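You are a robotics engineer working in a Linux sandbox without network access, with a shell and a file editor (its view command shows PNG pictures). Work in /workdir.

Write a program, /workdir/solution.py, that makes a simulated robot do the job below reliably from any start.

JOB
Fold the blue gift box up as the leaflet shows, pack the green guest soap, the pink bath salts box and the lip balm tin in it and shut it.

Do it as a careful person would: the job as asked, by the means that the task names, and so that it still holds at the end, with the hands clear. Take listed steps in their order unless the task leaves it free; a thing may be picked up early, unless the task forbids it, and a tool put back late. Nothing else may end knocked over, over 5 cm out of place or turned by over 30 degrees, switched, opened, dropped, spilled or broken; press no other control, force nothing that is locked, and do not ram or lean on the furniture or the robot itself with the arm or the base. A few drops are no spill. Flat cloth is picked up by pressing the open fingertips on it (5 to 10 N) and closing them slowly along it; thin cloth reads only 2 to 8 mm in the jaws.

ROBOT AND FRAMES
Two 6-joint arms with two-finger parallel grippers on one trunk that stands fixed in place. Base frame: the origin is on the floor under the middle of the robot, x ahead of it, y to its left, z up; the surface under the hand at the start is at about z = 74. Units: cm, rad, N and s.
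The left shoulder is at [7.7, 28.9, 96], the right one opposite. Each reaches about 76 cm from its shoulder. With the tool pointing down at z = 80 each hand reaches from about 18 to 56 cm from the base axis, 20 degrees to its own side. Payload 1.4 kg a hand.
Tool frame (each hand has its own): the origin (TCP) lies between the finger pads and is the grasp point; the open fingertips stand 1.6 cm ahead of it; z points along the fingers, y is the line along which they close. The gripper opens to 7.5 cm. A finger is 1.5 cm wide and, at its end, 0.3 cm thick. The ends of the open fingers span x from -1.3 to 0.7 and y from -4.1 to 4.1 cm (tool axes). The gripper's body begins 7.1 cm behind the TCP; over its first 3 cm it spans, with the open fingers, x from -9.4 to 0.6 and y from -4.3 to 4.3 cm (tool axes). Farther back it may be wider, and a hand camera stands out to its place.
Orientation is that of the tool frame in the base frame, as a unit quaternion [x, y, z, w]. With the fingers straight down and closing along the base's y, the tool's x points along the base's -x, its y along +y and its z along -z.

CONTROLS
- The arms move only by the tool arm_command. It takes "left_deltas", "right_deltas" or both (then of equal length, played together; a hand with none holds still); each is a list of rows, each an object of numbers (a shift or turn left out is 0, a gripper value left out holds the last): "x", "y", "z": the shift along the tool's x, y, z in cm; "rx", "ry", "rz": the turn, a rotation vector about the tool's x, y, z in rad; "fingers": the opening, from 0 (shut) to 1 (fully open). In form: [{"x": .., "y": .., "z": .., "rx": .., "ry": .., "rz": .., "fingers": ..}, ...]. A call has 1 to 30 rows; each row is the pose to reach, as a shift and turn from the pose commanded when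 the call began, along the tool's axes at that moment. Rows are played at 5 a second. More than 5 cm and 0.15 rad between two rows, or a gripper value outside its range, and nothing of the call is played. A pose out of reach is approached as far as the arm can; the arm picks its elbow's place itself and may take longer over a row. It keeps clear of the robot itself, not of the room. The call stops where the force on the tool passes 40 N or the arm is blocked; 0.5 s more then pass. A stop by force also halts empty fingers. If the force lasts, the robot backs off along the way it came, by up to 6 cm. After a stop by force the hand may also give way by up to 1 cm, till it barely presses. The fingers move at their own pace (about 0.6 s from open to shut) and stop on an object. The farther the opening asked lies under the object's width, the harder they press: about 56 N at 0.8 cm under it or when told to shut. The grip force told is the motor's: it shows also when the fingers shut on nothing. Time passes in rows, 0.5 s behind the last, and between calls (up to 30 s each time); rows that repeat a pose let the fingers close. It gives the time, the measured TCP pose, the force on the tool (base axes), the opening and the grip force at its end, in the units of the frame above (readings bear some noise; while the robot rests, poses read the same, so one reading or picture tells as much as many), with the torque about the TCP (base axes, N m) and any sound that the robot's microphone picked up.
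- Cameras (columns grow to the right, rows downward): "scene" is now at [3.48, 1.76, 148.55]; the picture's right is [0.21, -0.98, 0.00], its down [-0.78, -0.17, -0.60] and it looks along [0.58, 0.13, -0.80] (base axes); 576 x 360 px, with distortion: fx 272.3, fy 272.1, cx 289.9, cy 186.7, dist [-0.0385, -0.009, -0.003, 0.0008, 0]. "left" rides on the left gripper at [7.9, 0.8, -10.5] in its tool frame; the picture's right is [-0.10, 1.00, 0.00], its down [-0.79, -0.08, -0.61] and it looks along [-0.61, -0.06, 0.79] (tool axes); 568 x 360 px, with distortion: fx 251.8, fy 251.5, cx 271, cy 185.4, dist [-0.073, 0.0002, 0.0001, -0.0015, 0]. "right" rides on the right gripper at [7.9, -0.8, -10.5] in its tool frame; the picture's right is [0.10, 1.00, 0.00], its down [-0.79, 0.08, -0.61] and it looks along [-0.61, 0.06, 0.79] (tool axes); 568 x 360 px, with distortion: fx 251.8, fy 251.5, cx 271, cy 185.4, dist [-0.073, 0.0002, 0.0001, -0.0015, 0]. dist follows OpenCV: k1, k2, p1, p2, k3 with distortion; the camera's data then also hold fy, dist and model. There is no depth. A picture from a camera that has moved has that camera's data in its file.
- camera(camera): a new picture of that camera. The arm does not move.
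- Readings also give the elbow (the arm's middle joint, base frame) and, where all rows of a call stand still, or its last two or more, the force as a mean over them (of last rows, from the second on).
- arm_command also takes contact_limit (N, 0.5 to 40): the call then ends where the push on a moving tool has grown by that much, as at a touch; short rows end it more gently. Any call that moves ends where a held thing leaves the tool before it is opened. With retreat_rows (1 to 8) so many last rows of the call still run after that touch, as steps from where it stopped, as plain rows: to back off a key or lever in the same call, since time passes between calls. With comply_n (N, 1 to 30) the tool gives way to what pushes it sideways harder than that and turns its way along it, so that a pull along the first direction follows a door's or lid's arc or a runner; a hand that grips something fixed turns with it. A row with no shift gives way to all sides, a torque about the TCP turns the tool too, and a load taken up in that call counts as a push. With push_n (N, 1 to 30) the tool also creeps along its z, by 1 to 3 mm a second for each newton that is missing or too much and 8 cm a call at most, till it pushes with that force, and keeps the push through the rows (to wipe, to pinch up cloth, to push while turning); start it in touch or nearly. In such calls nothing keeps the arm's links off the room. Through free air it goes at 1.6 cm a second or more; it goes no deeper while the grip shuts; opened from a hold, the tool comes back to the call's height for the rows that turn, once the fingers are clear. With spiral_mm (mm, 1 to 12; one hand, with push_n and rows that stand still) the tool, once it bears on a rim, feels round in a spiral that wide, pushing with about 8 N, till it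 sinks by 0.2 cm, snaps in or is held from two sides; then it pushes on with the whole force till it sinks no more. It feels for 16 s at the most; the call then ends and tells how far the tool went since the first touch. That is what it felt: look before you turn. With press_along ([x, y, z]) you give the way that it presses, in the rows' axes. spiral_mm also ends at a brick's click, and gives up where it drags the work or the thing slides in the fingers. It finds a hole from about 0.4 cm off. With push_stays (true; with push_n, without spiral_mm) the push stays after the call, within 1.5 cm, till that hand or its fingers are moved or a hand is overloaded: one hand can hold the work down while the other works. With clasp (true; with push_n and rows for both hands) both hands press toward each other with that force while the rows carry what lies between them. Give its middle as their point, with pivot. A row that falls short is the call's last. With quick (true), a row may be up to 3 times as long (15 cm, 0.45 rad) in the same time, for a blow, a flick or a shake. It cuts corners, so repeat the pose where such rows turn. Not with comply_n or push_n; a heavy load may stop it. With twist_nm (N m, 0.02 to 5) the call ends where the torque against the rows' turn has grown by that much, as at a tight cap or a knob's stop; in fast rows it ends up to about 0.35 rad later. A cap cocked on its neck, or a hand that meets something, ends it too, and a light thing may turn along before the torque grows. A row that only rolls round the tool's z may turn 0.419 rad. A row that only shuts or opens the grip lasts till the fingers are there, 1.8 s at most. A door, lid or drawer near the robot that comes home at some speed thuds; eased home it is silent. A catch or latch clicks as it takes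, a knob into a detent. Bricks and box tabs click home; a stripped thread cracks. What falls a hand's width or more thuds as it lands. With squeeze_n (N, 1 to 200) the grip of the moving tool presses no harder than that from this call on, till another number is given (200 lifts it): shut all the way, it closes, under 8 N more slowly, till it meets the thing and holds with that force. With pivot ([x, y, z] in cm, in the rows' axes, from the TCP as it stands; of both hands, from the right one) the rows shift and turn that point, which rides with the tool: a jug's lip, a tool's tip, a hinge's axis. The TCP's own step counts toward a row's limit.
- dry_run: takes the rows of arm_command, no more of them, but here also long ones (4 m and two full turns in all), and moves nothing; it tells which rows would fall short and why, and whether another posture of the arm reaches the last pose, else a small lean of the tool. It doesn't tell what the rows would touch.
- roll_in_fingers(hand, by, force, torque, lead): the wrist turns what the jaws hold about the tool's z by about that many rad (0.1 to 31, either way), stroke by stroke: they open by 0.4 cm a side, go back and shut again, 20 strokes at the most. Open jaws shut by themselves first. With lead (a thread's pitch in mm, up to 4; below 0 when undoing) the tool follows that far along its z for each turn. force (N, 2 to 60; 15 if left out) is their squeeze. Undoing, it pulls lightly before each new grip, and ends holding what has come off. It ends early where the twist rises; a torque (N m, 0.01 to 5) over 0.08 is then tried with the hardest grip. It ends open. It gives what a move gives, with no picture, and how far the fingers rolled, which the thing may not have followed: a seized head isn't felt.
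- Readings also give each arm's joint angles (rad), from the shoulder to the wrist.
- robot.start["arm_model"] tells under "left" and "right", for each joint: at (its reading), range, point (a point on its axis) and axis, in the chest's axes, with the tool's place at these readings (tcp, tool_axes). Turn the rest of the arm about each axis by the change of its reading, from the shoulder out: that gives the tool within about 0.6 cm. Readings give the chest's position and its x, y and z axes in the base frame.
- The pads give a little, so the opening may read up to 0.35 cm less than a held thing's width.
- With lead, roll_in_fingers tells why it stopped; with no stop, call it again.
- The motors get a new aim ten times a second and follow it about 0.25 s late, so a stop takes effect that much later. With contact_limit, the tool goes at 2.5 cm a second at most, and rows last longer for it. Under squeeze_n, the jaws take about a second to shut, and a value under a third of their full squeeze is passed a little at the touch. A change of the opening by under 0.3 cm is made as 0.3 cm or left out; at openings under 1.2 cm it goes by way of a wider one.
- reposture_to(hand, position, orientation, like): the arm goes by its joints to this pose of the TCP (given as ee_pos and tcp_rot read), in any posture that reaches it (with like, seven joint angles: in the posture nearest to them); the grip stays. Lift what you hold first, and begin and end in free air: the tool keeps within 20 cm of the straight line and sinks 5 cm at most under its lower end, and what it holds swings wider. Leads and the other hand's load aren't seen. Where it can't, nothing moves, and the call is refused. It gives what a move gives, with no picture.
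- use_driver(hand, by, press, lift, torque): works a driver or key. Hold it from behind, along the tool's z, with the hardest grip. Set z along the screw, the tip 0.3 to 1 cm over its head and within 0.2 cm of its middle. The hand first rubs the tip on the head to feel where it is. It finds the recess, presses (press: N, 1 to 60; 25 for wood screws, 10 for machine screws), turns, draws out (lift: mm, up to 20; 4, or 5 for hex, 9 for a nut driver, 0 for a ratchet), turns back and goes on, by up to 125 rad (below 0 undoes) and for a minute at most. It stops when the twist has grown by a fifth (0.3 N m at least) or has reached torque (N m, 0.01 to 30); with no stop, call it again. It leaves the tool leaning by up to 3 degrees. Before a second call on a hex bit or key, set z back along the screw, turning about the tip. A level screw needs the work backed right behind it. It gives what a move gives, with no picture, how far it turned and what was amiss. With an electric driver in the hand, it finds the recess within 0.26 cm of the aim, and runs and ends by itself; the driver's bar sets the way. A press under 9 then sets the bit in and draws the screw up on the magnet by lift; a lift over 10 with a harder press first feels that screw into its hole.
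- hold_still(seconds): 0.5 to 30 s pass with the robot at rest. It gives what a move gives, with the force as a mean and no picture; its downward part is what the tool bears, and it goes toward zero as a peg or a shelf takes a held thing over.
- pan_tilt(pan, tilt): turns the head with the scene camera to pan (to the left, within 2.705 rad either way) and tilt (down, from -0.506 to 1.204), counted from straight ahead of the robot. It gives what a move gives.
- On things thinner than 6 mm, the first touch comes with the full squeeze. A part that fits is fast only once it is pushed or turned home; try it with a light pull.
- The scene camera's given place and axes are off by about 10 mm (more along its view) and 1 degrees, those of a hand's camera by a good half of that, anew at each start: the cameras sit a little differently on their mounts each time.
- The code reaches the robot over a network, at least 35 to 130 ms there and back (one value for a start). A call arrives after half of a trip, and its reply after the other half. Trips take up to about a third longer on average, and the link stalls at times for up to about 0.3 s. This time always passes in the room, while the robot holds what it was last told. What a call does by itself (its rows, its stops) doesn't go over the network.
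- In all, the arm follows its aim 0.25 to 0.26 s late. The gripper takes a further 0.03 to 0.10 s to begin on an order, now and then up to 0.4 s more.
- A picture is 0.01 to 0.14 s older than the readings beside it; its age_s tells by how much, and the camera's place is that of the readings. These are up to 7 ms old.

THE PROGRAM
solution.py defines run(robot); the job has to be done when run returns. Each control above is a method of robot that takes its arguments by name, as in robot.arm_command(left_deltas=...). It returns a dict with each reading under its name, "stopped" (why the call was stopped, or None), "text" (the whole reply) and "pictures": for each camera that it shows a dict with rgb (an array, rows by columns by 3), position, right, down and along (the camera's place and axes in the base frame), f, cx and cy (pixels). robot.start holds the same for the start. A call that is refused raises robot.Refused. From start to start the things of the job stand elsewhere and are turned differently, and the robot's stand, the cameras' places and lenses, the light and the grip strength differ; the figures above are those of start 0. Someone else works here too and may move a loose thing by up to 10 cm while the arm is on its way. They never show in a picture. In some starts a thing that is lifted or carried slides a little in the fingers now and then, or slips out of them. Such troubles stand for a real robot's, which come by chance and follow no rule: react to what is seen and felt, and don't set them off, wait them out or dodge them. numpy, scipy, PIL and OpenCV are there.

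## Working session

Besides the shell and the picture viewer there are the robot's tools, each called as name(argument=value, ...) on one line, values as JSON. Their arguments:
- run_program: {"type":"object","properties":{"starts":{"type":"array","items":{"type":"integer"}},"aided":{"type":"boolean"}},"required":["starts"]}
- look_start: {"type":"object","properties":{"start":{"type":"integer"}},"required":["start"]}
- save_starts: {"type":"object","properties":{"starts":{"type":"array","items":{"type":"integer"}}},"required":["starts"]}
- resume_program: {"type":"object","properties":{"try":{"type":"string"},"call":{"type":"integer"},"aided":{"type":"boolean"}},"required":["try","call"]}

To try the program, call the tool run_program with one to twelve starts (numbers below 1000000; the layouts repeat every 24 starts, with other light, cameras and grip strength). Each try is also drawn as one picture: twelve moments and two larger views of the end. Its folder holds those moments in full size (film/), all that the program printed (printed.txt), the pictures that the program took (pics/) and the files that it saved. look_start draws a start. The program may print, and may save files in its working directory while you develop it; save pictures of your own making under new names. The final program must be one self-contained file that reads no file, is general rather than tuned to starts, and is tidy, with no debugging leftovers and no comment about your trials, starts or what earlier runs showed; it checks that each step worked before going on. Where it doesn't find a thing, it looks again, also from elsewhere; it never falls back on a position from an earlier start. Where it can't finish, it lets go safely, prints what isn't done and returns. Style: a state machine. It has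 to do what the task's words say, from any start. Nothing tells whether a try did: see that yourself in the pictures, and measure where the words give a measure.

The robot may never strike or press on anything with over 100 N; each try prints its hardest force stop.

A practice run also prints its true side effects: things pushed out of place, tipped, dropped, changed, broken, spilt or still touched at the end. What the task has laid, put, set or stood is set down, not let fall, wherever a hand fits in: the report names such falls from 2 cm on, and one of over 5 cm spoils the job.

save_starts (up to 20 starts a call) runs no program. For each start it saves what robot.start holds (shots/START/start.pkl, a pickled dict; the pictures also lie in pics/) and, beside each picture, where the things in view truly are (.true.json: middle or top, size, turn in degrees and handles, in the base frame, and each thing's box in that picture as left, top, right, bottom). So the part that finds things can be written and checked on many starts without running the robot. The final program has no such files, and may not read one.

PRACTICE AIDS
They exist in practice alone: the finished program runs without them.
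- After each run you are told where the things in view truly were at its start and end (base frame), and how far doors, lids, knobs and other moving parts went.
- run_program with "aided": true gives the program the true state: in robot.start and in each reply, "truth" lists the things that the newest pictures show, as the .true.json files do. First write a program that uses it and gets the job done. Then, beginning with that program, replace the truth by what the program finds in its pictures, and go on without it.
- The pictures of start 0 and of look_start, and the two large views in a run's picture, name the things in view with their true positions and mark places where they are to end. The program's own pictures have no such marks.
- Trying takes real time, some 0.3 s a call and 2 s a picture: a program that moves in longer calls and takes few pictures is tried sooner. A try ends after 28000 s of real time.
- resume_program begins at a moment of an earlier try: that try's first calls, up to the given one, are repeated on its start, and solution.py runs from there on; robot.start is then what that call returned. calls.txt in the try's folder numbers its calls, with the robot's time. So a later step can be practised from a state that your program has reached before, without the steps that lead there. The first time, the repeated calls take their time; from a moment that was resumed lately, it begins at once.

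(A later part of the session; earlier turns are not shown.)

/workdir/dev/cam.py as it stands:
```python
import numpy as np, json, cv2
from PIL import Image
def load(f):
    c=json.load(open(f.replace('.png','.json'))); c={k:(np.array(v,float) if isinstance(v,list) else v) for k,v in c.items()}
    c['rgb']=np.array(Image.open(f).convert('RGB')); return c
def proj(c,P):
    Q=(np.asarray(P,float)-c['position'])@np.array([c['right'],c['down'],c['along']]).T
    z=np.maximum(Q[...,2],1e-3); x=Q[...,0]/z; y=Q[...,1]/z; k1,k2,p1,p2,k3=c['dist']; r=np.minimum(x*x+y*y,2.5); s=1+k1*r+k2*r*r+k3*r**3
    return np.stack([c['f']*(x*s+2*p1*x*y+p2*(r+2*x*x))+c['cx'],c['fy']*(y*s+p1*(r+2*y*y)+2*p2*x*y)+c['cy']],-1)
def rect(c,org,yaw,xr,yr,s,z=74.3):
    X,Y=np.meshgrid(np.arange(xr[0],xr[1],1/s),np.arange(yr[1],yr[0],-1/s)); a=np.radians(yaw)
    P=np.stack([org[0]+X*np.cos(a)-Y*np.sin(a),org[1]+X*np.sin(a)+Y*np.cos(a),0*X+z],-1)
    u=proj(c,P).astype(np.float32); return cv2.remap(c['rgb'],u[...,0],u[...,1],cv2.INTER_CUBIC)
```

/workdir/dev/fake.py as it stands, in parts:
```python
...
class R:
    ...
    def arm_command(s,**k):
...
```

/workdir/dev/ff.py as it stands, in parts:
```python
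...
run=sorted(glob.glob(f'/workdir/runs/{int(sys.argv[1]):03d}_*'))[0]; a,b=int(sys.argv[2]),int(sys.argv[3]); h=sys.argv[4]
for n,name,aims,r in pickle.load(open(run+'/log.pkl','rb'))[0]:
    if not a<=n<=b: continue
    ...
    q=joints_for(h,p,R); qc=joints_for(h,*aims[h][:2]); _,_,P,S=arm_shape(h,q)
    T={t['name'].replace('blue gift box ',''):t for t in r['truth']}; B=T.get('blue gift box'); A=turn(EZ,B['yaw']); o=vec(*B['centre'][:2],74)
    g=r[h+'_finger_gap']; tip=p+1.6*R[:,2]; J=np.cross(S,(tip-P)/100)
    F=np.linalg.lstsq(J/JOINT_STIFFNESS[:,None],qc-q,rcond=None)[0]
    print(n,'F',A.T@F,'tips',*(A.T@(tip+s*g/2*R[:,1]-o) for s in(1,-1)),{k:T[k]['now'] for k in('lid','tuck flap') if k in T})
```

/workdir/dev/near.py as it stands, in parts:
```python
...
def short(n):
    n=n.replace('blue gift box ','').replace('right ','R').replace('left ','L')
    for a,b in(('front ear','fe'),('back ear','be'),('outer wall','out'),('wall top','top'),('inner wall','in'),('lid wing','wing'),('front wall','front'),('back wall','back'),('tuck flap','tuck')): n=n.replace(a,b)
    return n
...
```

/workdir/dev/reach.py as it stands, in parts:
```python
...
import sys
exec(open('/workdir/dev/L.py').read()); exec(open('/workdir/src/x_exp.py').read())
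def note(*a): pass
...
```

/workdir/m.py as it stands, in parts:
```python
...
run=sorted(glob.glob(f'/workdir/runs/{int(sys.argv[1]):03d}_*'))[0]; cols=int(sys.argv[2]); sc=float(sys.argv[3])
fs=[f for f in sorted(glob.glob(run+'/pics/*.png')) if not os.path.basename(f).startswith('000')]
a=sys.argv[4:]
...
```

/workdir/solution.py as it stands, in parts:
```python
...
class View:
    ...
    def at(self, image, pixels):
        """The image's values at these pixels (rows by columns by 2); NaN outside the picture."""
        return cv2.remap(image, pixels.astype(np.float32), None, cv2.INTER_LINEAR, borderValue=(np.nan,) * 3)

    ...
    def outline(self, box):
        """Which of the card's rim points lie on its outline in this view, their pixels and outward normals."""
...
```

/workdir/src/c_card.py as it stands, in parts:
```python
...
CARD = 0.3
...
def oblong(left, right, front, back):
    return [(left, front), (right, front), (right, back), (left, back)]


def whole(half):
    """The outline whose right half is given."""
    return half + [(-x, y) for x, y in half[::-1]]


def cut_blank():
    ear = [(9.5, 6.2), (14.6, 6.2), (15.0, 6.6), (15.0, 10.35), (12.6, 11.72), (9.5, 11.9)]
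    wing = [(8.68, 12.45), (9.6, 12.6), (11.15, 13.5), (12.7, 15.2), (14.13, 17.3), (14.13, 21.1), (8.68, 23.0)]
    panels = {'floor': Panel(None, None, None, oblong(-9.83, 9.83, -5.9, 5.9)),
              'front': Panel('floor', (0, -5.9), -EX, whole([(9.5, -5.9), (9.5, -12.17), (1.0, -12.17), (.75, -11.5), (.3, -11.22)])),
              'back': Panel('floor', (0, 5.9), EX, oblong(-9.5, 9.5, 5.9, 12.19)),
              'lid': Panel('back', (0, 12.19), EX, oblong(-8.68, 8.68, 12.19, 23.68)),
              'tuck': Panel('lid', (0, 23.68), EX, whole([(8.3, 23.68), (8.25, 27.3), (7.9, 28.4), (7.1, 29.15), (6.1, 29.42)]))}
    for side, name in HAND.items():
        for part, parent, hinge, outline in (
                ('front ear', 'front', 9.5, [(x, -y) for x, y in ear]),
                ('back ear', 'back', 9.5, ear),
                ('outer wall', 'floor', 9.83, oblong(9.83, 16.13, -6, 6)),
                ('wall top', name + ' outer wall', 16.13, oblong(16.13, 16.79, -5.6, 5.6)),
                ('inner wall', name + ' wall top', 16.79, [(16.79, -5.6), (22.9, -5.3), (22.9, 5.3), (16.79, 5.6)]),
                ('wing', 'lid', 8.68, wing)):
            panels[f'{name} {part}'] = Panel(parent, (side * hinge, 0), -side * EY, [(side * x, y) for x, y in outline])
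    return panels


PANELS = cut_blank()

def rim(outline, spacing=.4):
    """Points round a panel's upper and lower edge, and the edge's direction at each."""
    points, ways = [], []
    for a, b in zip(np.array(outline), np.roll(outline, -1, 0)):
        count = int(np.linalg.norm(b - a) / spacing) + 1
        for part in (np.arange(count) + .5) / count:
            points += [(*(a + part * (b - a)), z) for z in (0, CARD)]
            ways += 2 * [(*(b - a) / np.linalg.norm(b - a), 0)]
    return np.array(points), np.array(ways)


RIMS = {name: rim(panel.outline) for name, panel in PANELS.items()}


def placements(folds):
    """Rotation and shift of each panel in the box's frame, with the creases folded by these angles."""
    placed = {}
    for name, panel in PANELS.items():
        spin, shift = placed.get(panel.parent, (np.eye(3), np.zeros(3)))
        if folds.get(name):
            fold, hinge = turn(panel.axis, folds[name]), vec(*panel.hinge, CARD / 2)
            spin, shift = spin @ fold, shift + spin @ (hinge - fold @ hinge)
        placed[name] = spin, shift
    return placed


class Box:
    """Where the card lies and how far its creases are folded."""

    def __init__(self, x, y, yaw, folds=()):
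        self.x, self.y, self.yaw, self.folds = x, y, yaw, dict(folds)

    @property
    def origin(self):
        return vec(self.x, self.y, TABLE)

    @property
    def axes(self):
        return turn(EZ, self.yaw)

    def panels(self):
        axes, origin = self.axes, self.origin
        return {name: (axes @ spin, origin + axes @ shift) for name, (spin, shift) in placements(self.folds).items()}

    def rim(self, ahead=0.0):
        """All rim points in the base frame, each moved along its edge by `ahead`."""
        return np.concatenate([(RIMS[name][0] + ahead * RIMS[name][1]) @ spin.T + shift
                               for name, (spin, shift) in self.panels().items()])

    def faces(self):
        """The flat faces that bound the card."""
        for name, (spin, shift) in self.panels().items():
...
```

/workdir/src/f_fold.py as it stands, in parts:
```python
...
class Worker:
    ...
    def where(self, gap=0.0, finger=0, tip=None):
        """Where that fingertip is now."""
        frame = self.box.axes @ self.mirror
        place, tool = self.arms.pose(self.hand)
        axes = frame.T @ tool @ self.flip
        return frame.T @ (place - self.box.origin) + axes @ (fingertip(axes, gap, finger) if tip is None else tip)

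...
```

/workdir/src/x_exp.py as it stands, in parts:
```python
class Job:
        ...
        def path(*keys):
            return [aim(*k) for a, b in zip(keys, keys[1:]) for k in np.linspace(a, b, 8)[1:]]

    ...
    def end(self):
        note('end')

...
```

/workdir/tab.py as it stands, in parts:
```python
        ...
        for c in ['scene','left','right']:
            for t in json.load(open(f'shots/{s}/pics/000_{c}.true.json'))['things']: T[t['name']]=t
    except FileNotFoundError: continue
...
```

```bash
cd /workdir; mv src/x_exp.py old/x_exp_058.py; cat > src/a_head.py <<'E'
"""Fold the blue gift box, pack the three gifts in it and shut it.

Box frame: X to the right, Y toward the lid, z up from the table, origin in the middle of the box's floor.
Work on a side is written for the right side and mirrored for the left one (side = RIGHT or LEFT).
"""
import re
from collections import namedtuple

import cv2
import numpy as np
from scipy.optimize import least_squares
from scipy.spatial.transform import Rotation

TABLE = 74.0
RIGHT, LEFT = 1, -1
HAND = {RIGHT: 'right', LEFT: 'left'}
FULL_GAP = 7.5
EX, EY, EZ = np.eye(3)
TCP = np.zeros(3)


class Failed(Exception):
    """A step did not work."""


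def check(good, trouble):
    if not good:
        raise Failed(trouble)


def vec(*parts):
    return np.array(parts, float)


def unit(degrees):
    return vec(np.cos(np.radians(degrees)), np.sin(np.radians(degrees)))


def bearing(way):
    return np.degrees(np.arctan2(way[1], way[0]))


def turn(axis, degrees):
    return cv2.Rodrigues(np.radians(degrees) * np.asarray(axis, float))[0]


def spin_between(first, second):
    """The rotation vector from one set of axes to another, in the first one's axes."""
    return Rotation.from_matrix(first.T @ second).as_rotvec()


def nudged(place, axes, change):
    """A pose shifted (cm) and turned (degrees) along its own axes."""
    return place + axes @ change[:3], axes @ turn(change[3:], 1)


def wrap(degrees):
    return (degrees + 180) % 360 - 180


E
cat > src/b_arm.py <<'E'
# ---------------------------------------------------------------- arms

JOINT_LOW = vec(-2.583, -1.536, 0.45, -1.536, 0.035, -2.059)
JOINT_HIGH = vec(3.019, 2.059, 3.054, 1.536, 3.107, 2.059)
JOINT_STIFFNESS = vec(80, 80, 80, 10, 10, 10)
JOINT_DRAG = vec(3, 7, 5, 4, 4, 4) / 1000  # rad that friction keeps a joint behind its command
UPPER_ARM, FOREARM, FOREARM_RISE, WRIST, HAND_LENGTH, HAND_OFFSET = 26.4, 24.5, 6.0, 7.4, 16.63, 4.4
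LONGEST_SPAN = 51.25
SHOULDER = {'left': vec(6, 30, 96), 'right': vec(6, -30, 96)}
Aim = namedtuple('Aim', 'place axes gap')


def solve_arm(hand, place, axes):
    """The joint angles that come nearest to this pose of the TCP, and by how much the arm is too short for it."""
    s = 1 if hand == 'left' else -1
    wrist = place - HAND_LENGTH * axes[:, 2] - HAND_OFFSET * axes[:, 0] - SHOULDER[hand]
    swing = np.arctan2(wrist[1], wrist[0])
    local = turn(EZ, -np.degrees(swing)) @ axes
    yaw, pitch = np.arcsin(np.clip(local[1, 2], -1, 1)), np.arctan2(-local[2, 2], local[0, 2])
    out, up = np.hypot(*wrist[:2]) - 2 - WRIST * np.cos(pitch), wrist[2] + WRIST * np.sin(pitch)
    lower, slope, lack = np.hypot(FOREARM, FOREARM_RISE), np.arctan2(up, out), np.hypot(out, up) - LONGEST_SPAN
    span = LONGEST_SPAN + min(lack, 0)
    first = slope + np.arccos((UPPER_ARM ** 2 + span ** 2 - lower ** 2) / (2 * UPPER_ARM * span))
    second = np.arctan2(span * np.sin(slope) - UPPER_ARM * np.sin(first), span * np.cos(slope) - UPPER_ARM * np.cos(first))
    second -= np.arctan2(FOREARM_RISE, FOREARM)
    rest = (turn(EY, np.degrees(pitch)) @ turn(EZ, np.degrees(yaw))).T @ local
    roll = np.arctan2(rest[2, 1], rest[1, 1])
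    return vec(-s * swing, np.pi / 2 - first, first - second, pitch + second, np.pi / 2 + s * yaw, -s * roll), lack


def joints_for(hand, place, axes):
    return solve_arm(hand, place, axes)[0]


def arm_shape(hand, q):
    """The TCP's place and axes at these joint angles, and each joint's place and axis."""
    s = 1 if hand == 'left' else -1
    plane, root = turn(EZ, np.degrees(-s * q[0])), SHOULDER[hand]
    first, second = np.pi / 2 - q[1], np.pi / 2 - q[1] - q[2]
    pitch = q[3] - second

    def along(slope):
        return plane @ vec(np.cos(slope), 0, np.sin(slope))

    shoulder = root + 2 * along(0)
    elbow = shoulder + UPPER_ARM * along(first)
    knuckle = elbow + FOREARM * along(second) + FOREARM_RISE * along(second + np.pi / 2)
    wrist = knuckle + WRIST * along(-pitch)
    pitched = plane @ turn(EY, np.degrees(pitch))
    yawed = pitched @ turn(EZ, np.degrees(s * (q[4] - np.pi / 2)))
    axes = yawed @ turn(EX, np.degrees(-s * q[5])) @ turn(EY, 90)
    place = wrist + HAND_LENGTH * axes[:, 2] + HAND_OFFSET * axes[:, 0]
    spins = [-s * EZ, plane[:, 1], plane[:, 1], plane[:, 1], s * pitched[:, 2], -s * yawed[:, 0]]
    return place, axes, np.array([root, shoulder, elbow, knuckle, wrist, wrist]), np.array(spins)


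def within_reach(hand, place, axes, spare=1.0):
    """Whether the arm gets to this pose with `spare` cm to go and no joint at its end."""
    q, lack = solve_arm(hand, place, axes)
    return lack < -spare and min((q - JOINT_LOW).min(), (JOINT_HIGH - q).min()) > .06


def under_load(hand, place, axes, force, at):
    """The pose to command so that the soft arm rests at this pose while its point `at` pushes with `force`."""
    if not np.any(force):
        return place, axes
    q = joints_for(hand, place, axes)
    _, _, points, spins = arm_shape(hand, q)
    torque = np.cross(spins, (at - points) / 100) @ force
    return arm_shape(hand, q + torque / JOINT_STIFFNESS)[:2]


def attitude(camera, nod=0.0, tilt=0.0):
    """Tool axes with the fingers down and the camera toward this heading; nod swings the fingertips away from the
    camera's side, tilt swings them to the left of that heading."""
    return turn(EZ, camera) @ turn(EX, tilt) @ turn(EY, nod) @ np.diag([1.0, -1, -1])


class Arms:
    """Moves both arms by true poses in the base frame and keeps track of what was last commanded."""

    def __init__(self, robot):
        self.robot, self.last = robot, robot.start
        self.zero = {hand: np.zeros(6) for hand in HAND.values()}  # true joint angles less their readings
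        self.aim, self.sent, self.lead = {}, {}, {}
        for hand in HAND.values():
            self.start_anew(hand, self.gap(hand))

    def start_anew(self, hand, gap):
        """Takes the measured pose as the commanded one."""
        self.aim[hand], self.sent[hand], self.lead[hand] = Aim(*self.pose(hand), gap), self.reading(hand), np.zeros(6)

    def reading(self, hand):
        return np.array(self.last[hand + '_ee_pos'], float), Rotation.from_quat(self.last[hand + '_tcp_rot']).as_matrix()

    def pose(self, hand):
        return arm_shape(hand, joints_for(hand, *self.reading(hand)) + self.zero[hand])[:2]

    def gap(self, hand):
        return float(self.last[hand + '_finger_gap'])

    def wait(self, seconds):
        self.last = self.robot.hold_still(seconds=seconds)

    def steps(self, hand, aims, step):
        """The aims with so many poses between them that no row is longer than step."""
        rows, before = [], self.aim[hand]
        for aim in aims:
            spin = spin_between(before.axes, aim.axes)
            count = 1 + int(max(np.linalg.norm(aim.place - before.place) / min(3.3, step),
                                np.linalg.norm(spin) / min(.09, step / 12)))
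            for part in np.arange(1, count + 1) / count:
                rows.append(Aim(before.place + part * (aim.place - before.place), before.axes @ turn(spin, np.degrees(part)),
                                before.gap + part * (aim.gap - before.gap)))
            before = aim
        return rows

    def move(self, paths, step=4.0, **options):
        """Plays {hand: [aims]} and raises Failed where the arms are stopped."""
        rows = {hand: self.steps(hand, aims, step) for hand, aims in paths.items()}
        count = max(map(len, rows.values()))
        for first in range(0, count, 30):
            deltas = {}
            for hand, aims in rows.items():
                part = [aims[min(i, len(aims) - 1)] for i in range(first, min(count, first + 30))]
                start = self.sent[hand]
                deltas[hand + '_deltas'] = [self.row(start, self.send(hand, aim), aim.gap) for aim in part]
            self.last = self.robot.arm_command(**deltas, **options)
            stop = self.last['stopped']
            for hand in HAND.values():
                if stop or any(key.startswith(hand + ' hand out of reach') for key in self.last):
                    self.start_anew(hand, self.aim[hand].gap)
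            if stop:
                check('left the tool' in stop, stop)
                done = first + int(re.search(r'\d+', stop).group())
                return self.move({hand: aims[done:] or aims[-1:] for hand, aims in rows.items()}, step, **options)

    def send(self, hand, aim):
        """Takes the aim as the next one and gives the pose to command: each joint a little ahead, against its friction."""
        before, q = joints_for(hand, *self.aim[hand][:2]), joints_for(hand, *aim[:2])
        self.lead[hand] = np.clip(self.lead[hand] + 1.5 * (q - before), -JOINT_DRAG, JOINT_DRAG)
        q = np.clip(q + self.lead[hand] - self.zero[hand], JOINT_LOW + .02, JOINT_HIGH - .02)
        self.aim[hand], self.sent[hand] = aim, arm_shape(hand, q)[:2]
        return self.sent[hand]

    @staticmethod
    def row(start, pose, gap):
        values = (*start[1].T @ (pose[0] - start[0]), *spin_between(start[1], pose[1]), np.clip(gap / FULL_GAP, 0, 1))
        return dict(zip(('x', 'y', 'z', 'rx', 'ry', 'rz', 'fingers'), map(float, values)))


E
python3 - <<'E'
s=open('/workdir/src/c_card.py').read()
s=s.replace("whole([(9.5, -5.9), (9.5, -12.17), (1.0, -12.17), (.75, -11.5), (.3, -11.22)])","oblong(-9.5, 9.5, -12.17, -5.9)")
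s=s.replace("def rim(outline, spacing=.4)","def rim(outline, spacing=.5)")
s=s[:s.index("RIMS = ")]+'''RIMS = {name: rim(panel.outline) for name, panel in PANELS.items()}


class Box:
    """Where the card lies and how far (degrees) its creases are folded."""

    def __init__(self, x, y, yaw, folds=()):
        self.x, self.y, self.yaw, self.folds = x, y, yaw, dict(folds)

    @property
    def origin(self):
        return vec(self.x, self.y, TABLE)

    @property
    def axes(self):
        return turn(EZ, self.yaw)

    def point(self, x, y, z=0.0):
        return self.origin + self.axes @ vec(x, y, z)

    def folded(self, folds):
        return Box(self.x, self.y, self.yaw, {**self.folds, **folds})

    def panels(self):
        """Each panel's rotation and shift from the flat blank's own frame into the base frame."""
        placed = {None: (self.axes, self.origin)}
        for name, panel in PANELS.items():
            spin, shift = placed[panel.parent]
            if self.folds.get(name):
                fold, hinge = turn(panel.axis, self.folds[name]), vec(*panel.hinge, CARD / 2)
                spin, shift = spin @ fold, shift + spin @ (hinge - fold @ hinge)
            placed[name] = spin, shift
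        return {name: placed[name] for name in PANELS}

    def rims(self, ahead=0.0):
        """Each panel's rim points in the base frame, moved along their edge by `ahead`."""
        return [(RIMS[name][0] + ahead * RIMS[name][1]) @ spin.T + shift for name, (spin, shift) in self.panels().items()]

    def rim(self, ahead=0.0):
        return np.concatenate(self.rims(ahead))


'''
open('/workdir/src/c_card.py','w').write(s)
E
cat > src/d_sight.py <<'E'
# ---------------------------------------------------------------- sight

# Colours as log(green / red) and log(blue / green), less those of the lit table.
TONES = {'wood': (0, 0), 'shade': (-.11, -.08), 'grey': (.12, .2), 'card': (.35, .47),
         'soap': (.25, -.1), 'salts': (-.2, .25), 'tin': (.03, -.45)}
GIFT_SIZE = {'tin': (3.9, 3.9), 'soap': (7.0, 4.5), 'salts': (7.5, 4.0)}  # of the coloured top
GIFT_TOP = 2.3
GRID_STEP, GRID_CORNER = .2, vec(14, -54)
GRID = np.stack(np.meshgrid(np.arange(GRID_CORNER[0], 80, GRID_STEP), np.arange(GRID_CORNER[1], 48, GRID_STEP)), -1)
Gift = namedtuple('Gift', 'place heading')


class View:
    """A picture, its camera and its colours."""

    def __init__(self, picture, correction=np.zeros(6)):
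        self.given = np.array(picture['position'], float), np.array([picture[k] for k in ('right', 'down', 'along')], float).T
        self.pose = nudged(*self.given, correction)
        self.focal, self.centre = vec(picture['f'], picture['fy']), vec(picture['cx'], picture['cy'])
        self.dist = np.array(picture['dist'], float)
        rgb = cv2.GaussianBlur(np.asarray(picture['rgb'], np.float32), (0, 0), .6) + 5
        colour = np.dstack([np.diff(np.log(rgb)), rgb.sum(2)])
        table = self.from_above(colour, 0)[::5, 100::5].reshape(-1, 3)
        table = table[(table[:, 0] + table[:, 1] < -.22) & (table[:, 2] > 350)]
        wood = np.median(table, 0) if len(table) > 50 else np.float32([-.15, -.25, 480])
        self.tone, self.light = colour[..., :2] - wood[:2], colour[..., 2] / wood[2]
        self.blue = self.tone.sum(2) / sum(TONES['card'])  # 0 on lit wood, 1 on lit card
        self.bare = self.blue - .2 * self.light + .03  # below 0 on wood, lit or in shade

    def pixels(self, points, pose=None):
        place, axes = pose or self.pose
        local = (points - place) @ axes
        x, y = np.moveaxis(local[..., :2] / np.maximum(local[..., 2:], 1), -1, 0)
        k1, k2, p1, p2, k3 = self.dist
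        r = np.minimum(x * x + y * y, 2.5)
        gain = 1 + r * (k1 + r * (k2 + r * k3))
        bent = x * gain + 2 * p1 * x * y + p2 * (r + 2 * x * x), y * gain + 2 * p2 * x * y + p1 * (r + 2 * y * y)
        return np.stack(bent, -1) * self.focal + self.centre

    @staticmethod
    def at(image, pixels):
        """The image's values at these pixels (rows by columns by 2); NaN outside the picture."""
        return cv2.remap(image, pixels.astype(np.float32), None, cv2.INTER_LINEAR, borderValue=(np.nan,) * 3)

    def from_above(self, image, height):
        """The image laid on GRID at this height over the table."""
        return self.at(image, self.pixels(np.dstack([GRID, np.full(GRID.shape[:2], TABLE + height)])))

    def coloured(self, name, height):
        """The cells of GRID that show this colour."""
        apart = np.linalg.norm(self.from_above(self.tone, height)[:, :, None] - np.float32(list(TONES.values())), axis=3)
        return (apart.argmin(2) == list(TONES).index(name)) & np.isfinite(apart[..., 0])

    def paint(self, box, zoom=1):
        """The mask of the pixels that the card would cover."""
        mask = np.zeros(np.multiply(self.blue.shape, zoom), np.uint8)
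        for name, (spin, shift) in box.panels().items():
            corners = np.array([(*corner, z) for corner in PANELS[name].outline for z in (0, CARD)])
            points = self.pixels(np.vstack([corners, RIMS[name][0]]) @ spin.T + shift)
            hull = cv2.convexHull(np.round(16 * np.clip((points + .5) * zoom - .5, -2e4, 2e4)).astype(np.int32))
            cv2.fillConvexPoly(mask, hull, 1, shift=4)
        return mask

    def evidence(self):
        """1 where the picture shows card, -1 where it shows wood, else 0."""
        return (self.blue > .62).astype(np.float32) - (self.bare < 0)

    def edges(self, box, reach):
        """For rim points on the card's outline: their index, the nearest pixel within reach where card meets bare
        wood, and the outline's outward normal there."""
        points = self.pixels(box.rim())
        along = self.pixels(box.rim(.05)) - points
        normals = along[:, ::-1] * (1, -1) / (np.linalg.norm(along, axis=1, keepdims=True) + 1e-9)
        probes = points[:, None] + vec(-2, -.4, .4, 2)[:, None] * normals[:, None]
        free = self.at(self.paint(box, 4).astype(np.float32), (probes + .5) * 4 - .5) < .5
        behind, before = free[:, :2].all(1), free[:, 2:].all(1)
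        normals *= np.where(before, 1, -1)[:, None]
        steps = np.arange(-reach - 3, reach + 3.6, .5)
        line = points[:, None] + steps[:, None] * normals[:, None]
        profile = self.at(self.blue, line)
        inner, outer = profile[:, :-13], profile[:, 12:-1]
        here, beyond = profile[:, 6:-7] - (inner + outer) / 2, profile[:, 7:-6] - (inner + outer) / 2
        crossing = (here >= 0) & (beyond < 0) & (inner > .55) & (self.at(self.bare, line)[:, 12:-1] < 0)
        offset = np.where(crossing, steps[6:-7] + .5 * here / np.maximum(here - beyond, 1e-6), np.inf)
        offset = offset[np.arange(len(points)), np.abs(offset).argmin(1)]
        index = np.flatnonzero((behind != before) & np.isfinite(offset))
        return index, points[index] + offset[index, None] * normals[index], normals[index]

    def fit(self, scene, spread, reaches):
        """Finds the change, of about this spread, for which scene(change) gives the box and the camera's pose that
        suit the picture's edges best. Gives it with the number of edge points that then lie on the outline."""
        change, hits = np.zeros(len(spread)), 0
        for reach in reaches:
            box, self.pose = scene(change)
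            index, found, normals = self.edges(box, reach)

            def misses(trial):
                moved, pose = scene(trial)
                apart = ((self.pixels(moved.rim()[index], pose) - found) * normals).sum(1)
                return np.r_[apart / max(.5, reach / 5), np.repeat(trial / spread / 3, 20)]

            result = least_squares(misses, change, loss='cauchy', x_scale=spread, ftol=1e-3, max_nfev=12)
            change, hits = result.x, int((np.abs(result.fun[:len(index)]) < 2).sum())
        self.pose = scene(change)[1]
        return change, hits

    def fit_camera(self, box, reaches):
        """Puts the camera where it must have been to see the box so."""
        start = self.pose
        return self.fit(lambda change: (box, nudged(*start, change)), np.full(6, 3.0), reaches)[1]

    def fit_box(self, box, reaches=(6, 3, 2)):
        """The box nearby, with its creases about as given, that suits the picture."""
        names, pose = list(box.folds), self.pose

        def scene(change):
            return Box(*vec(box.x, box.y, box.yaw) + change[:3], zip(names, list(box.folds.values()) + change[3:])), pose

        change, hits = self.fit(scene, vec(3, 3, 8, *[4] * len(names)), reaches)
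        return scene(change)[0], hits

    def agreement(self, box):
        """The share of the pixels under the box that show card, less the share that show wood."""
        return float(self.evidence()[self.paint(box) > 0].mean())

    def search_box(self, box, turns):
        """Tries the box all over the picture with these changes of its yaw and gives the best."""
        evidence, best = self.evidence(), (-np.inf, box)
        middle = self.pixels(box.origin)
        stretch = np.array([self.pixels(box.origin + way) - middle for way in (EX, EY)]).T
        for change in turns:
            mask = self.paint(Box(box.x, box.y, box.yaw + change, box.folds))
            left, top, width, height = cv2.boundingRect(mask)
            scores = cv2.matchTemplate(evidence, mask[top:top + height, left:left + width].astype(np.float32), cv2.TM_CCORR)
            _, score, _, corner = cv2.minMaxLoc(scores)
            if score > best[0]:
                shift = np.linalg.solve(stretch, vec(*corner) - (left, top))
                best = score, Box(box.x + shift[0], box.y + shift[1], wrap(box.yaw + change), box.folds)
        return best[1]

    def fold_of(self, box, name, angles):
        """Which of these angles of a crease suits the picture best; in doubt, the one nearest to the box's own."""
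        evidence = self.evidence()
        scores = [evidence[self.paint(box.folded({name: angle})) > 0].sum() - .25 * abs(angle - box.folds.get(name, 0))
                  for angle in angles]
        return angles[int(np.argmax(scores))]

    def gift(self, name):
        """Where this gift lies and the heading of its length, or None."""
        mask = self.coloured(name, GIFT_TOP - (0 if name == 'tin' else .3)).astype(np.uint8)
        mask = cv2.morphologyEx(cv2.morphologyEx(mask, cv2.MORPH_CLOSE, np.ones((5, 5))), cv2.MORPH_OPEN, np.ones((3, 3)))
        best = 2.2, None
        for contour in cv2.findContours(mask, cv2.RETR_EXTERNAL, cv2.CHAIN_APPROX_SIMPLE)[0]:
            middle, sides, heading = cv2.minAreaRect(contour)
            misfit = np.abs(GRID_STEP * np.sort(sides)[::-1] - GIFT_SIZE[name]).sum()
            if misfit < best[0]:
                best = misfit, Gift(GRID_CORNER + GRID_STEP * vec(*middle), heading + 90 * (sides[0] < sides[1]))
        return best[1]

    def table_edge(self):
        """The x of the table's front edge."""
        top = (np.abs(self.from_above(self.blue, 0)) < .16) & (self.from_above(self.light, 0) > .8)
        top |= self.from_above(self.blue, 0) > .62
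        share = top[(GRID[:, 0, 1] > -22) & (GRID[:, 0, 1] < 26)].mean(0)
        return GRID[0, np.argmax(np.convolve(share, np.ones(15) / 15, 'same') > .5), 0]

    def tray(self, edge):
        """The points of GRID that the tray with the gifts covers."""
        light, blue = self.from_above(self.light, .8), self.from_above(self.blue, .8)
        gifts = np.any([self.coloured(name, .8) for name in GIFT_SIZE], axis=0)
        mask = (((light < .72) & (blue < .1)) | gifts) & (GRID[..., 0] > edge + .5) & (GRID[..., 0] < edge + 52)
        mask = cv2.morphologyEx(mask.astype(np.uint8), cv2.MORPH_OPEN, np.ones((5, 5)))
        labels = cv2.connectedComponents(mask)[1]
        holding = np.flatnonzero(np.bincount(labels[gifts & (mask > 0)], minlength=1) > 100)
        return GRID[::2, ::2][np.isin(labels, holding)[::2, ::2]]


E
cat > dev/L.py <<'E'
import glob,pickle,json,sys,time
def note(*a): pass
for _f in sorted(glob.glob('/workdir/src/[a-w]*.py')): exec(compile(open(_f).read(),_f,'exec'))
sys.path.insert(0,'/workdir/dev')
from cam import load
from PIL import Image
np.set_printoptions(precision=2, suppress=True, linewidth=200)
def rundir(n,s=None): return sorted(glob.glob(f'/workdir/runs/{int(n):03d}_start{"*" if s is None else s}'))[0]
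def runlog(d): return {e[0]:e for e in pickle.load(open(d+'/log.pkl','rb'))[0]}
def tbox(r):
    T={t['name']:t for t in r['truth']}; t=T['blue gift box']
    f={}
    for n,x in T.items():
        if 'now' in x: f[n.replace('blue gift box ','').replace('front wall','front').replace('back wall','back').replace('tuck flap','tuck').replace('lid wing','wing')]=x['now']
    return Box(*t['centre'][:2],t['yaw'],f)
def shot(i,cam='scene'):
    f=glob.glob(f'/workdir/shots/{i}/pics/*{cam}.png')[0]; t=json.load(open(f.replace('.png','.true.json'))); return load(f),{'truth':t if isinstance(t,list) else t.get('things',t)}
def pics(d):
    cams=[e for e in runlog(d).values() if e[1]=='camera']; fs=[f for f in sorted(glob.glob(d+'/pics/*.png')) if '/000_' not in f]
    return list(zip(fs[::-1],cams[::-1]))[::-1]
E
cat > /tmp/v9.py <<'E'
exec(open('/workdir/dev/L.py').read())
def report(i,c,r):
    t=time.time(); v=View(c); b=v.search_box(Box(45,14,0),range(0,360,6)); b=v.search_box(b,range(-6,7,2)); b,n=v.fit_box(b); T=tbox(r); e=v.table_edge(); tr=v.tray(e)
    G={}
    for x in r['truth']:
        for k in GIFT_SIZE:
            if k in x['name'] and 'goal' not in x['name']:
                g=v.gift(k); G[k]=None if g is None else np.r_[g.place-x['centre'][:2],0 if k=='tin' else (g.heading-x['yaw']+90)%180-90].round(1)
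    print(i,vec(b.x-T.x,b.y-T.y,wrap(b.yaw-T.yaw)).round(1),n,round(v.agreement(b),2),'edge',round(e,1),'tray',round(len(tr)*.16),*G.values(),round(time.time()-t,1))
for s in (9,5,14):
    f,e=pics(rundir(59,s))[0]; report(s,load(f),e[3])
for i in range(24): report(i,*shot(i))
E
python3 -W ignore /tmp/v9.py
```

```text
9 [1.3 0.6 0.3] 412 0.95 edge 23.8 tray 232 [0.8 0.7 0. ] None [1.2 0.5 0. ] 0.9
5 [-0.3  1.3  0.6] 241 0.91 edge 27.6 tray 157 [-0.   1.7  2.1] None None 0.8
14 [1.6 0.4 0.1] 424 0.95 edge 29.2 tray 291 [1.7 0.5 0. ] None [2.1 0.2 0. ] 0.9
0 [-1.  -0.1  0.6] 267 0.65 edge 22.0 tray 214 None [-0.9  0.3 -1.5] [-0.8  0.   0. ] 0.8
1 [ 1.8 -0.7 -0.6] 225 0.8 edge 24.2 tray 332 [ 1.  -1.2 -0.1] [ 1.2 -1.6 -1.5] None 0.8
2 [2.7 1.1 0.4] 229 0.59 edge 30.2 tray 300 [ 2.1  0.7 -2. ] None [2.7 0.4 0. ] 0.8
3 [ 0.1  1.9 -1. ] 229 0.63 edge 19.8 tray 316 [-0.5  2.6 -0.3] [-0.8  2.7  1.4] [-1.1  2.8  0. ] 0.7
4 [-0.5 -0.6 -1.6] 161 0.66 edge 22.4 tray 242 [-1.6  0.   2. ] [-1.4  0.   2. ] None 0.8
5 [-0.   0.9  0.7] 204 0.58 edge 28.2 tray 222 None None [0.6 0.9 0. ] 0.8
6 [-1.1  0.3 -0.2] 221 0.38 edge 27.2 tray 359 [-1.7  0.4  0.6] [-1.5  1.2  0.6] [-1.4  0.5  0. ] 0.9
7 [0.2 0.9 0.8] 369 0.65 edge 28.2 tray 320 [0.9 0.1 1.7] None [1.4 0.5 0. ] 0.8
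8 [ 1.6 -1.4 -0. ] 201 0.86 edge 29.4 tray 44 None None None 0.9
9 [1.4 0.  0.4] 333 0.72 edge 24.0 tray 289 [ 1.   0.  -0.5] [1.  0.  0.9] None 0.8
10 [1.3 1.3 0.4] 292 0.69 edge 21.2 tray 338 [1.6 0.9 0.7] [1.9 0.9 1.4] [1.8 0.8 0. ] 0.7
11 [ 1.6 -0.3 -0.9] 331 0.56 edge 24.4 tray 215 None None None 0.8
12 [ 0.7 -1.  -0. ] 345 0.78 edge 20.2 tray 240 [-0.  -2.2 26.2] [ 0.1 -0.2  3.5] None 0.8
13 [ 2.2 -0.5 -2.5] 222 0.67 edge 24.6 tray 59 None None None 0.9
14 [1.5 0.1 0.3] 327 0.57 edge 29.6 tray 149 [ 1.3  1.7 35. ] None None 0.9
15 [1.  0.2 1.1] 301 0.57 edge 28.2 tray 239 None None None 0.8
16 [0.3 1.  1.1] 317 0.77 edge 23.6 tray 254 None [  1.7   3.3 -43.1] [0.7 1.2 0. ] 0.9
17 [1.6 0.7 0.3] 191 0.62 edge 34.8 tray 0 None None None 0.8
18 [1.5 0.9 0.2] 298 0.54 edge 29.0 tray 247 [ 1.1  1.2 -3. ] None None 0.9
19 [ 0.9 -0.2 -0.5] 288 0.62 edge 34.4 tray 124 [ 0.3 -0.2  2. ] None None 0.8
20 [0.2 0.2 0.9] 241 0.61 edge 27.4 tray 356 [0.2 0.3 1.3] None None 0.8
21 [ 0.8 -0.7  0.2] 315 0.66 edge 23.6 tray 421 [ 0.5 -0.5  0.4] None None 0.8
22 [ 0.9  1.5 -1.5] 314 0.6 edge 27.8 tray 189 None None [-0.7  1.8  0. ] 0.8
23 [-0.1 -0.1 -0.2] 254 0.53 edge 27.8 tray 267 [-0.6 -0.3 -0.9] None None 0.7
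```

```bash
cd /workdir; cat > /tmp/v10.py <<'E'
exec(open('/workdir/dev/L.py').read())
rows=[]
for s in (9,5,14):
    f,e=pics(rundir(59,s))[0]; c=load(f); v=View(c)
    rgb=np.nan_to_num(v.from_above(c['rgb'].astype(np.float32),2)).astype(np.uint8)
    m=np.dstack([v.coloured('salts',2),v.coloured('soap',2),v.coloured('tin',2)]).astype(np.uint8)*255
    L=np.nan_to_num(v.from_above(v.light,0)); B=np.nan_to_num(v.from_above(v.blue,0))
    o=lambda a:np.ascontiguousarray(a.transpose(1,0,2)[::-1,::-1])
    rows.append(np.hstack([o(rgb),o(m),o(np.dstack([np.clip(L*200,0,255),(L>.8)*100+(L<.72)*255,np.clip(128+B*300,0,255)]).astype(np.uint8))]))
    print(s,[(x,round(float(np.median(L[170:380,int((x-14)/.2)])),2),round(float(np.median(B[170:300,int((x-14)/.2)])),2)) for x in np.arange(20,32,1)])
Image.fromarray(np.vstack(rows)).save('/tmp/m.png')
E
python3 -W ignore /tmp/v10.py | sed 's/np.int64//g'
```

```text
9 [((20), 0.76, 0.38), ((21), 0.64, -0.0), ((22), 0.64, -0.01), ((23), 0.59, -0.1), ((24), 1.04, 0.11), ((25), 1.11, 0.12), ((26), 1.08, 0.08), ((27), 1.06, 0.06), ((28), 1.06, 0.08), ((29), 1.08, 0.11), ((30), 0.83, 0.06), ((31), 0.83, 0.03)]
5 [((20), 0.65, 0.02), ((21), 0.65, -0.01), ((22), 0.65, -0.01), ((23), 0.65, -0.01), ((24), 0.65, -0.01), ((25), 0.65, -0.02), ((26), 0.65, -0.02), ((27), 0.6, -0.13), ((28), 1.07, 0.09), ((29), 1.12, 0.1), ((30), 1.07, 0.06), ((31), 1.05, 0.05)]
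14 [((20), 0.78, 0.43), ((21), 0.67, 0.14), ((22), 0.65, 0.01), ((23), 0.65, 0.01), ((24), 0.65, 0.0), ((25), 0.65, 0.01), ((26), 0.65, -0.0), ((27), 0.65, 0.0), ((28), 0.63, -0.03), ((29), 0.8, -0.04), ((30), 1.12, 0.11), ((31), 1.08, 0.07)]
```

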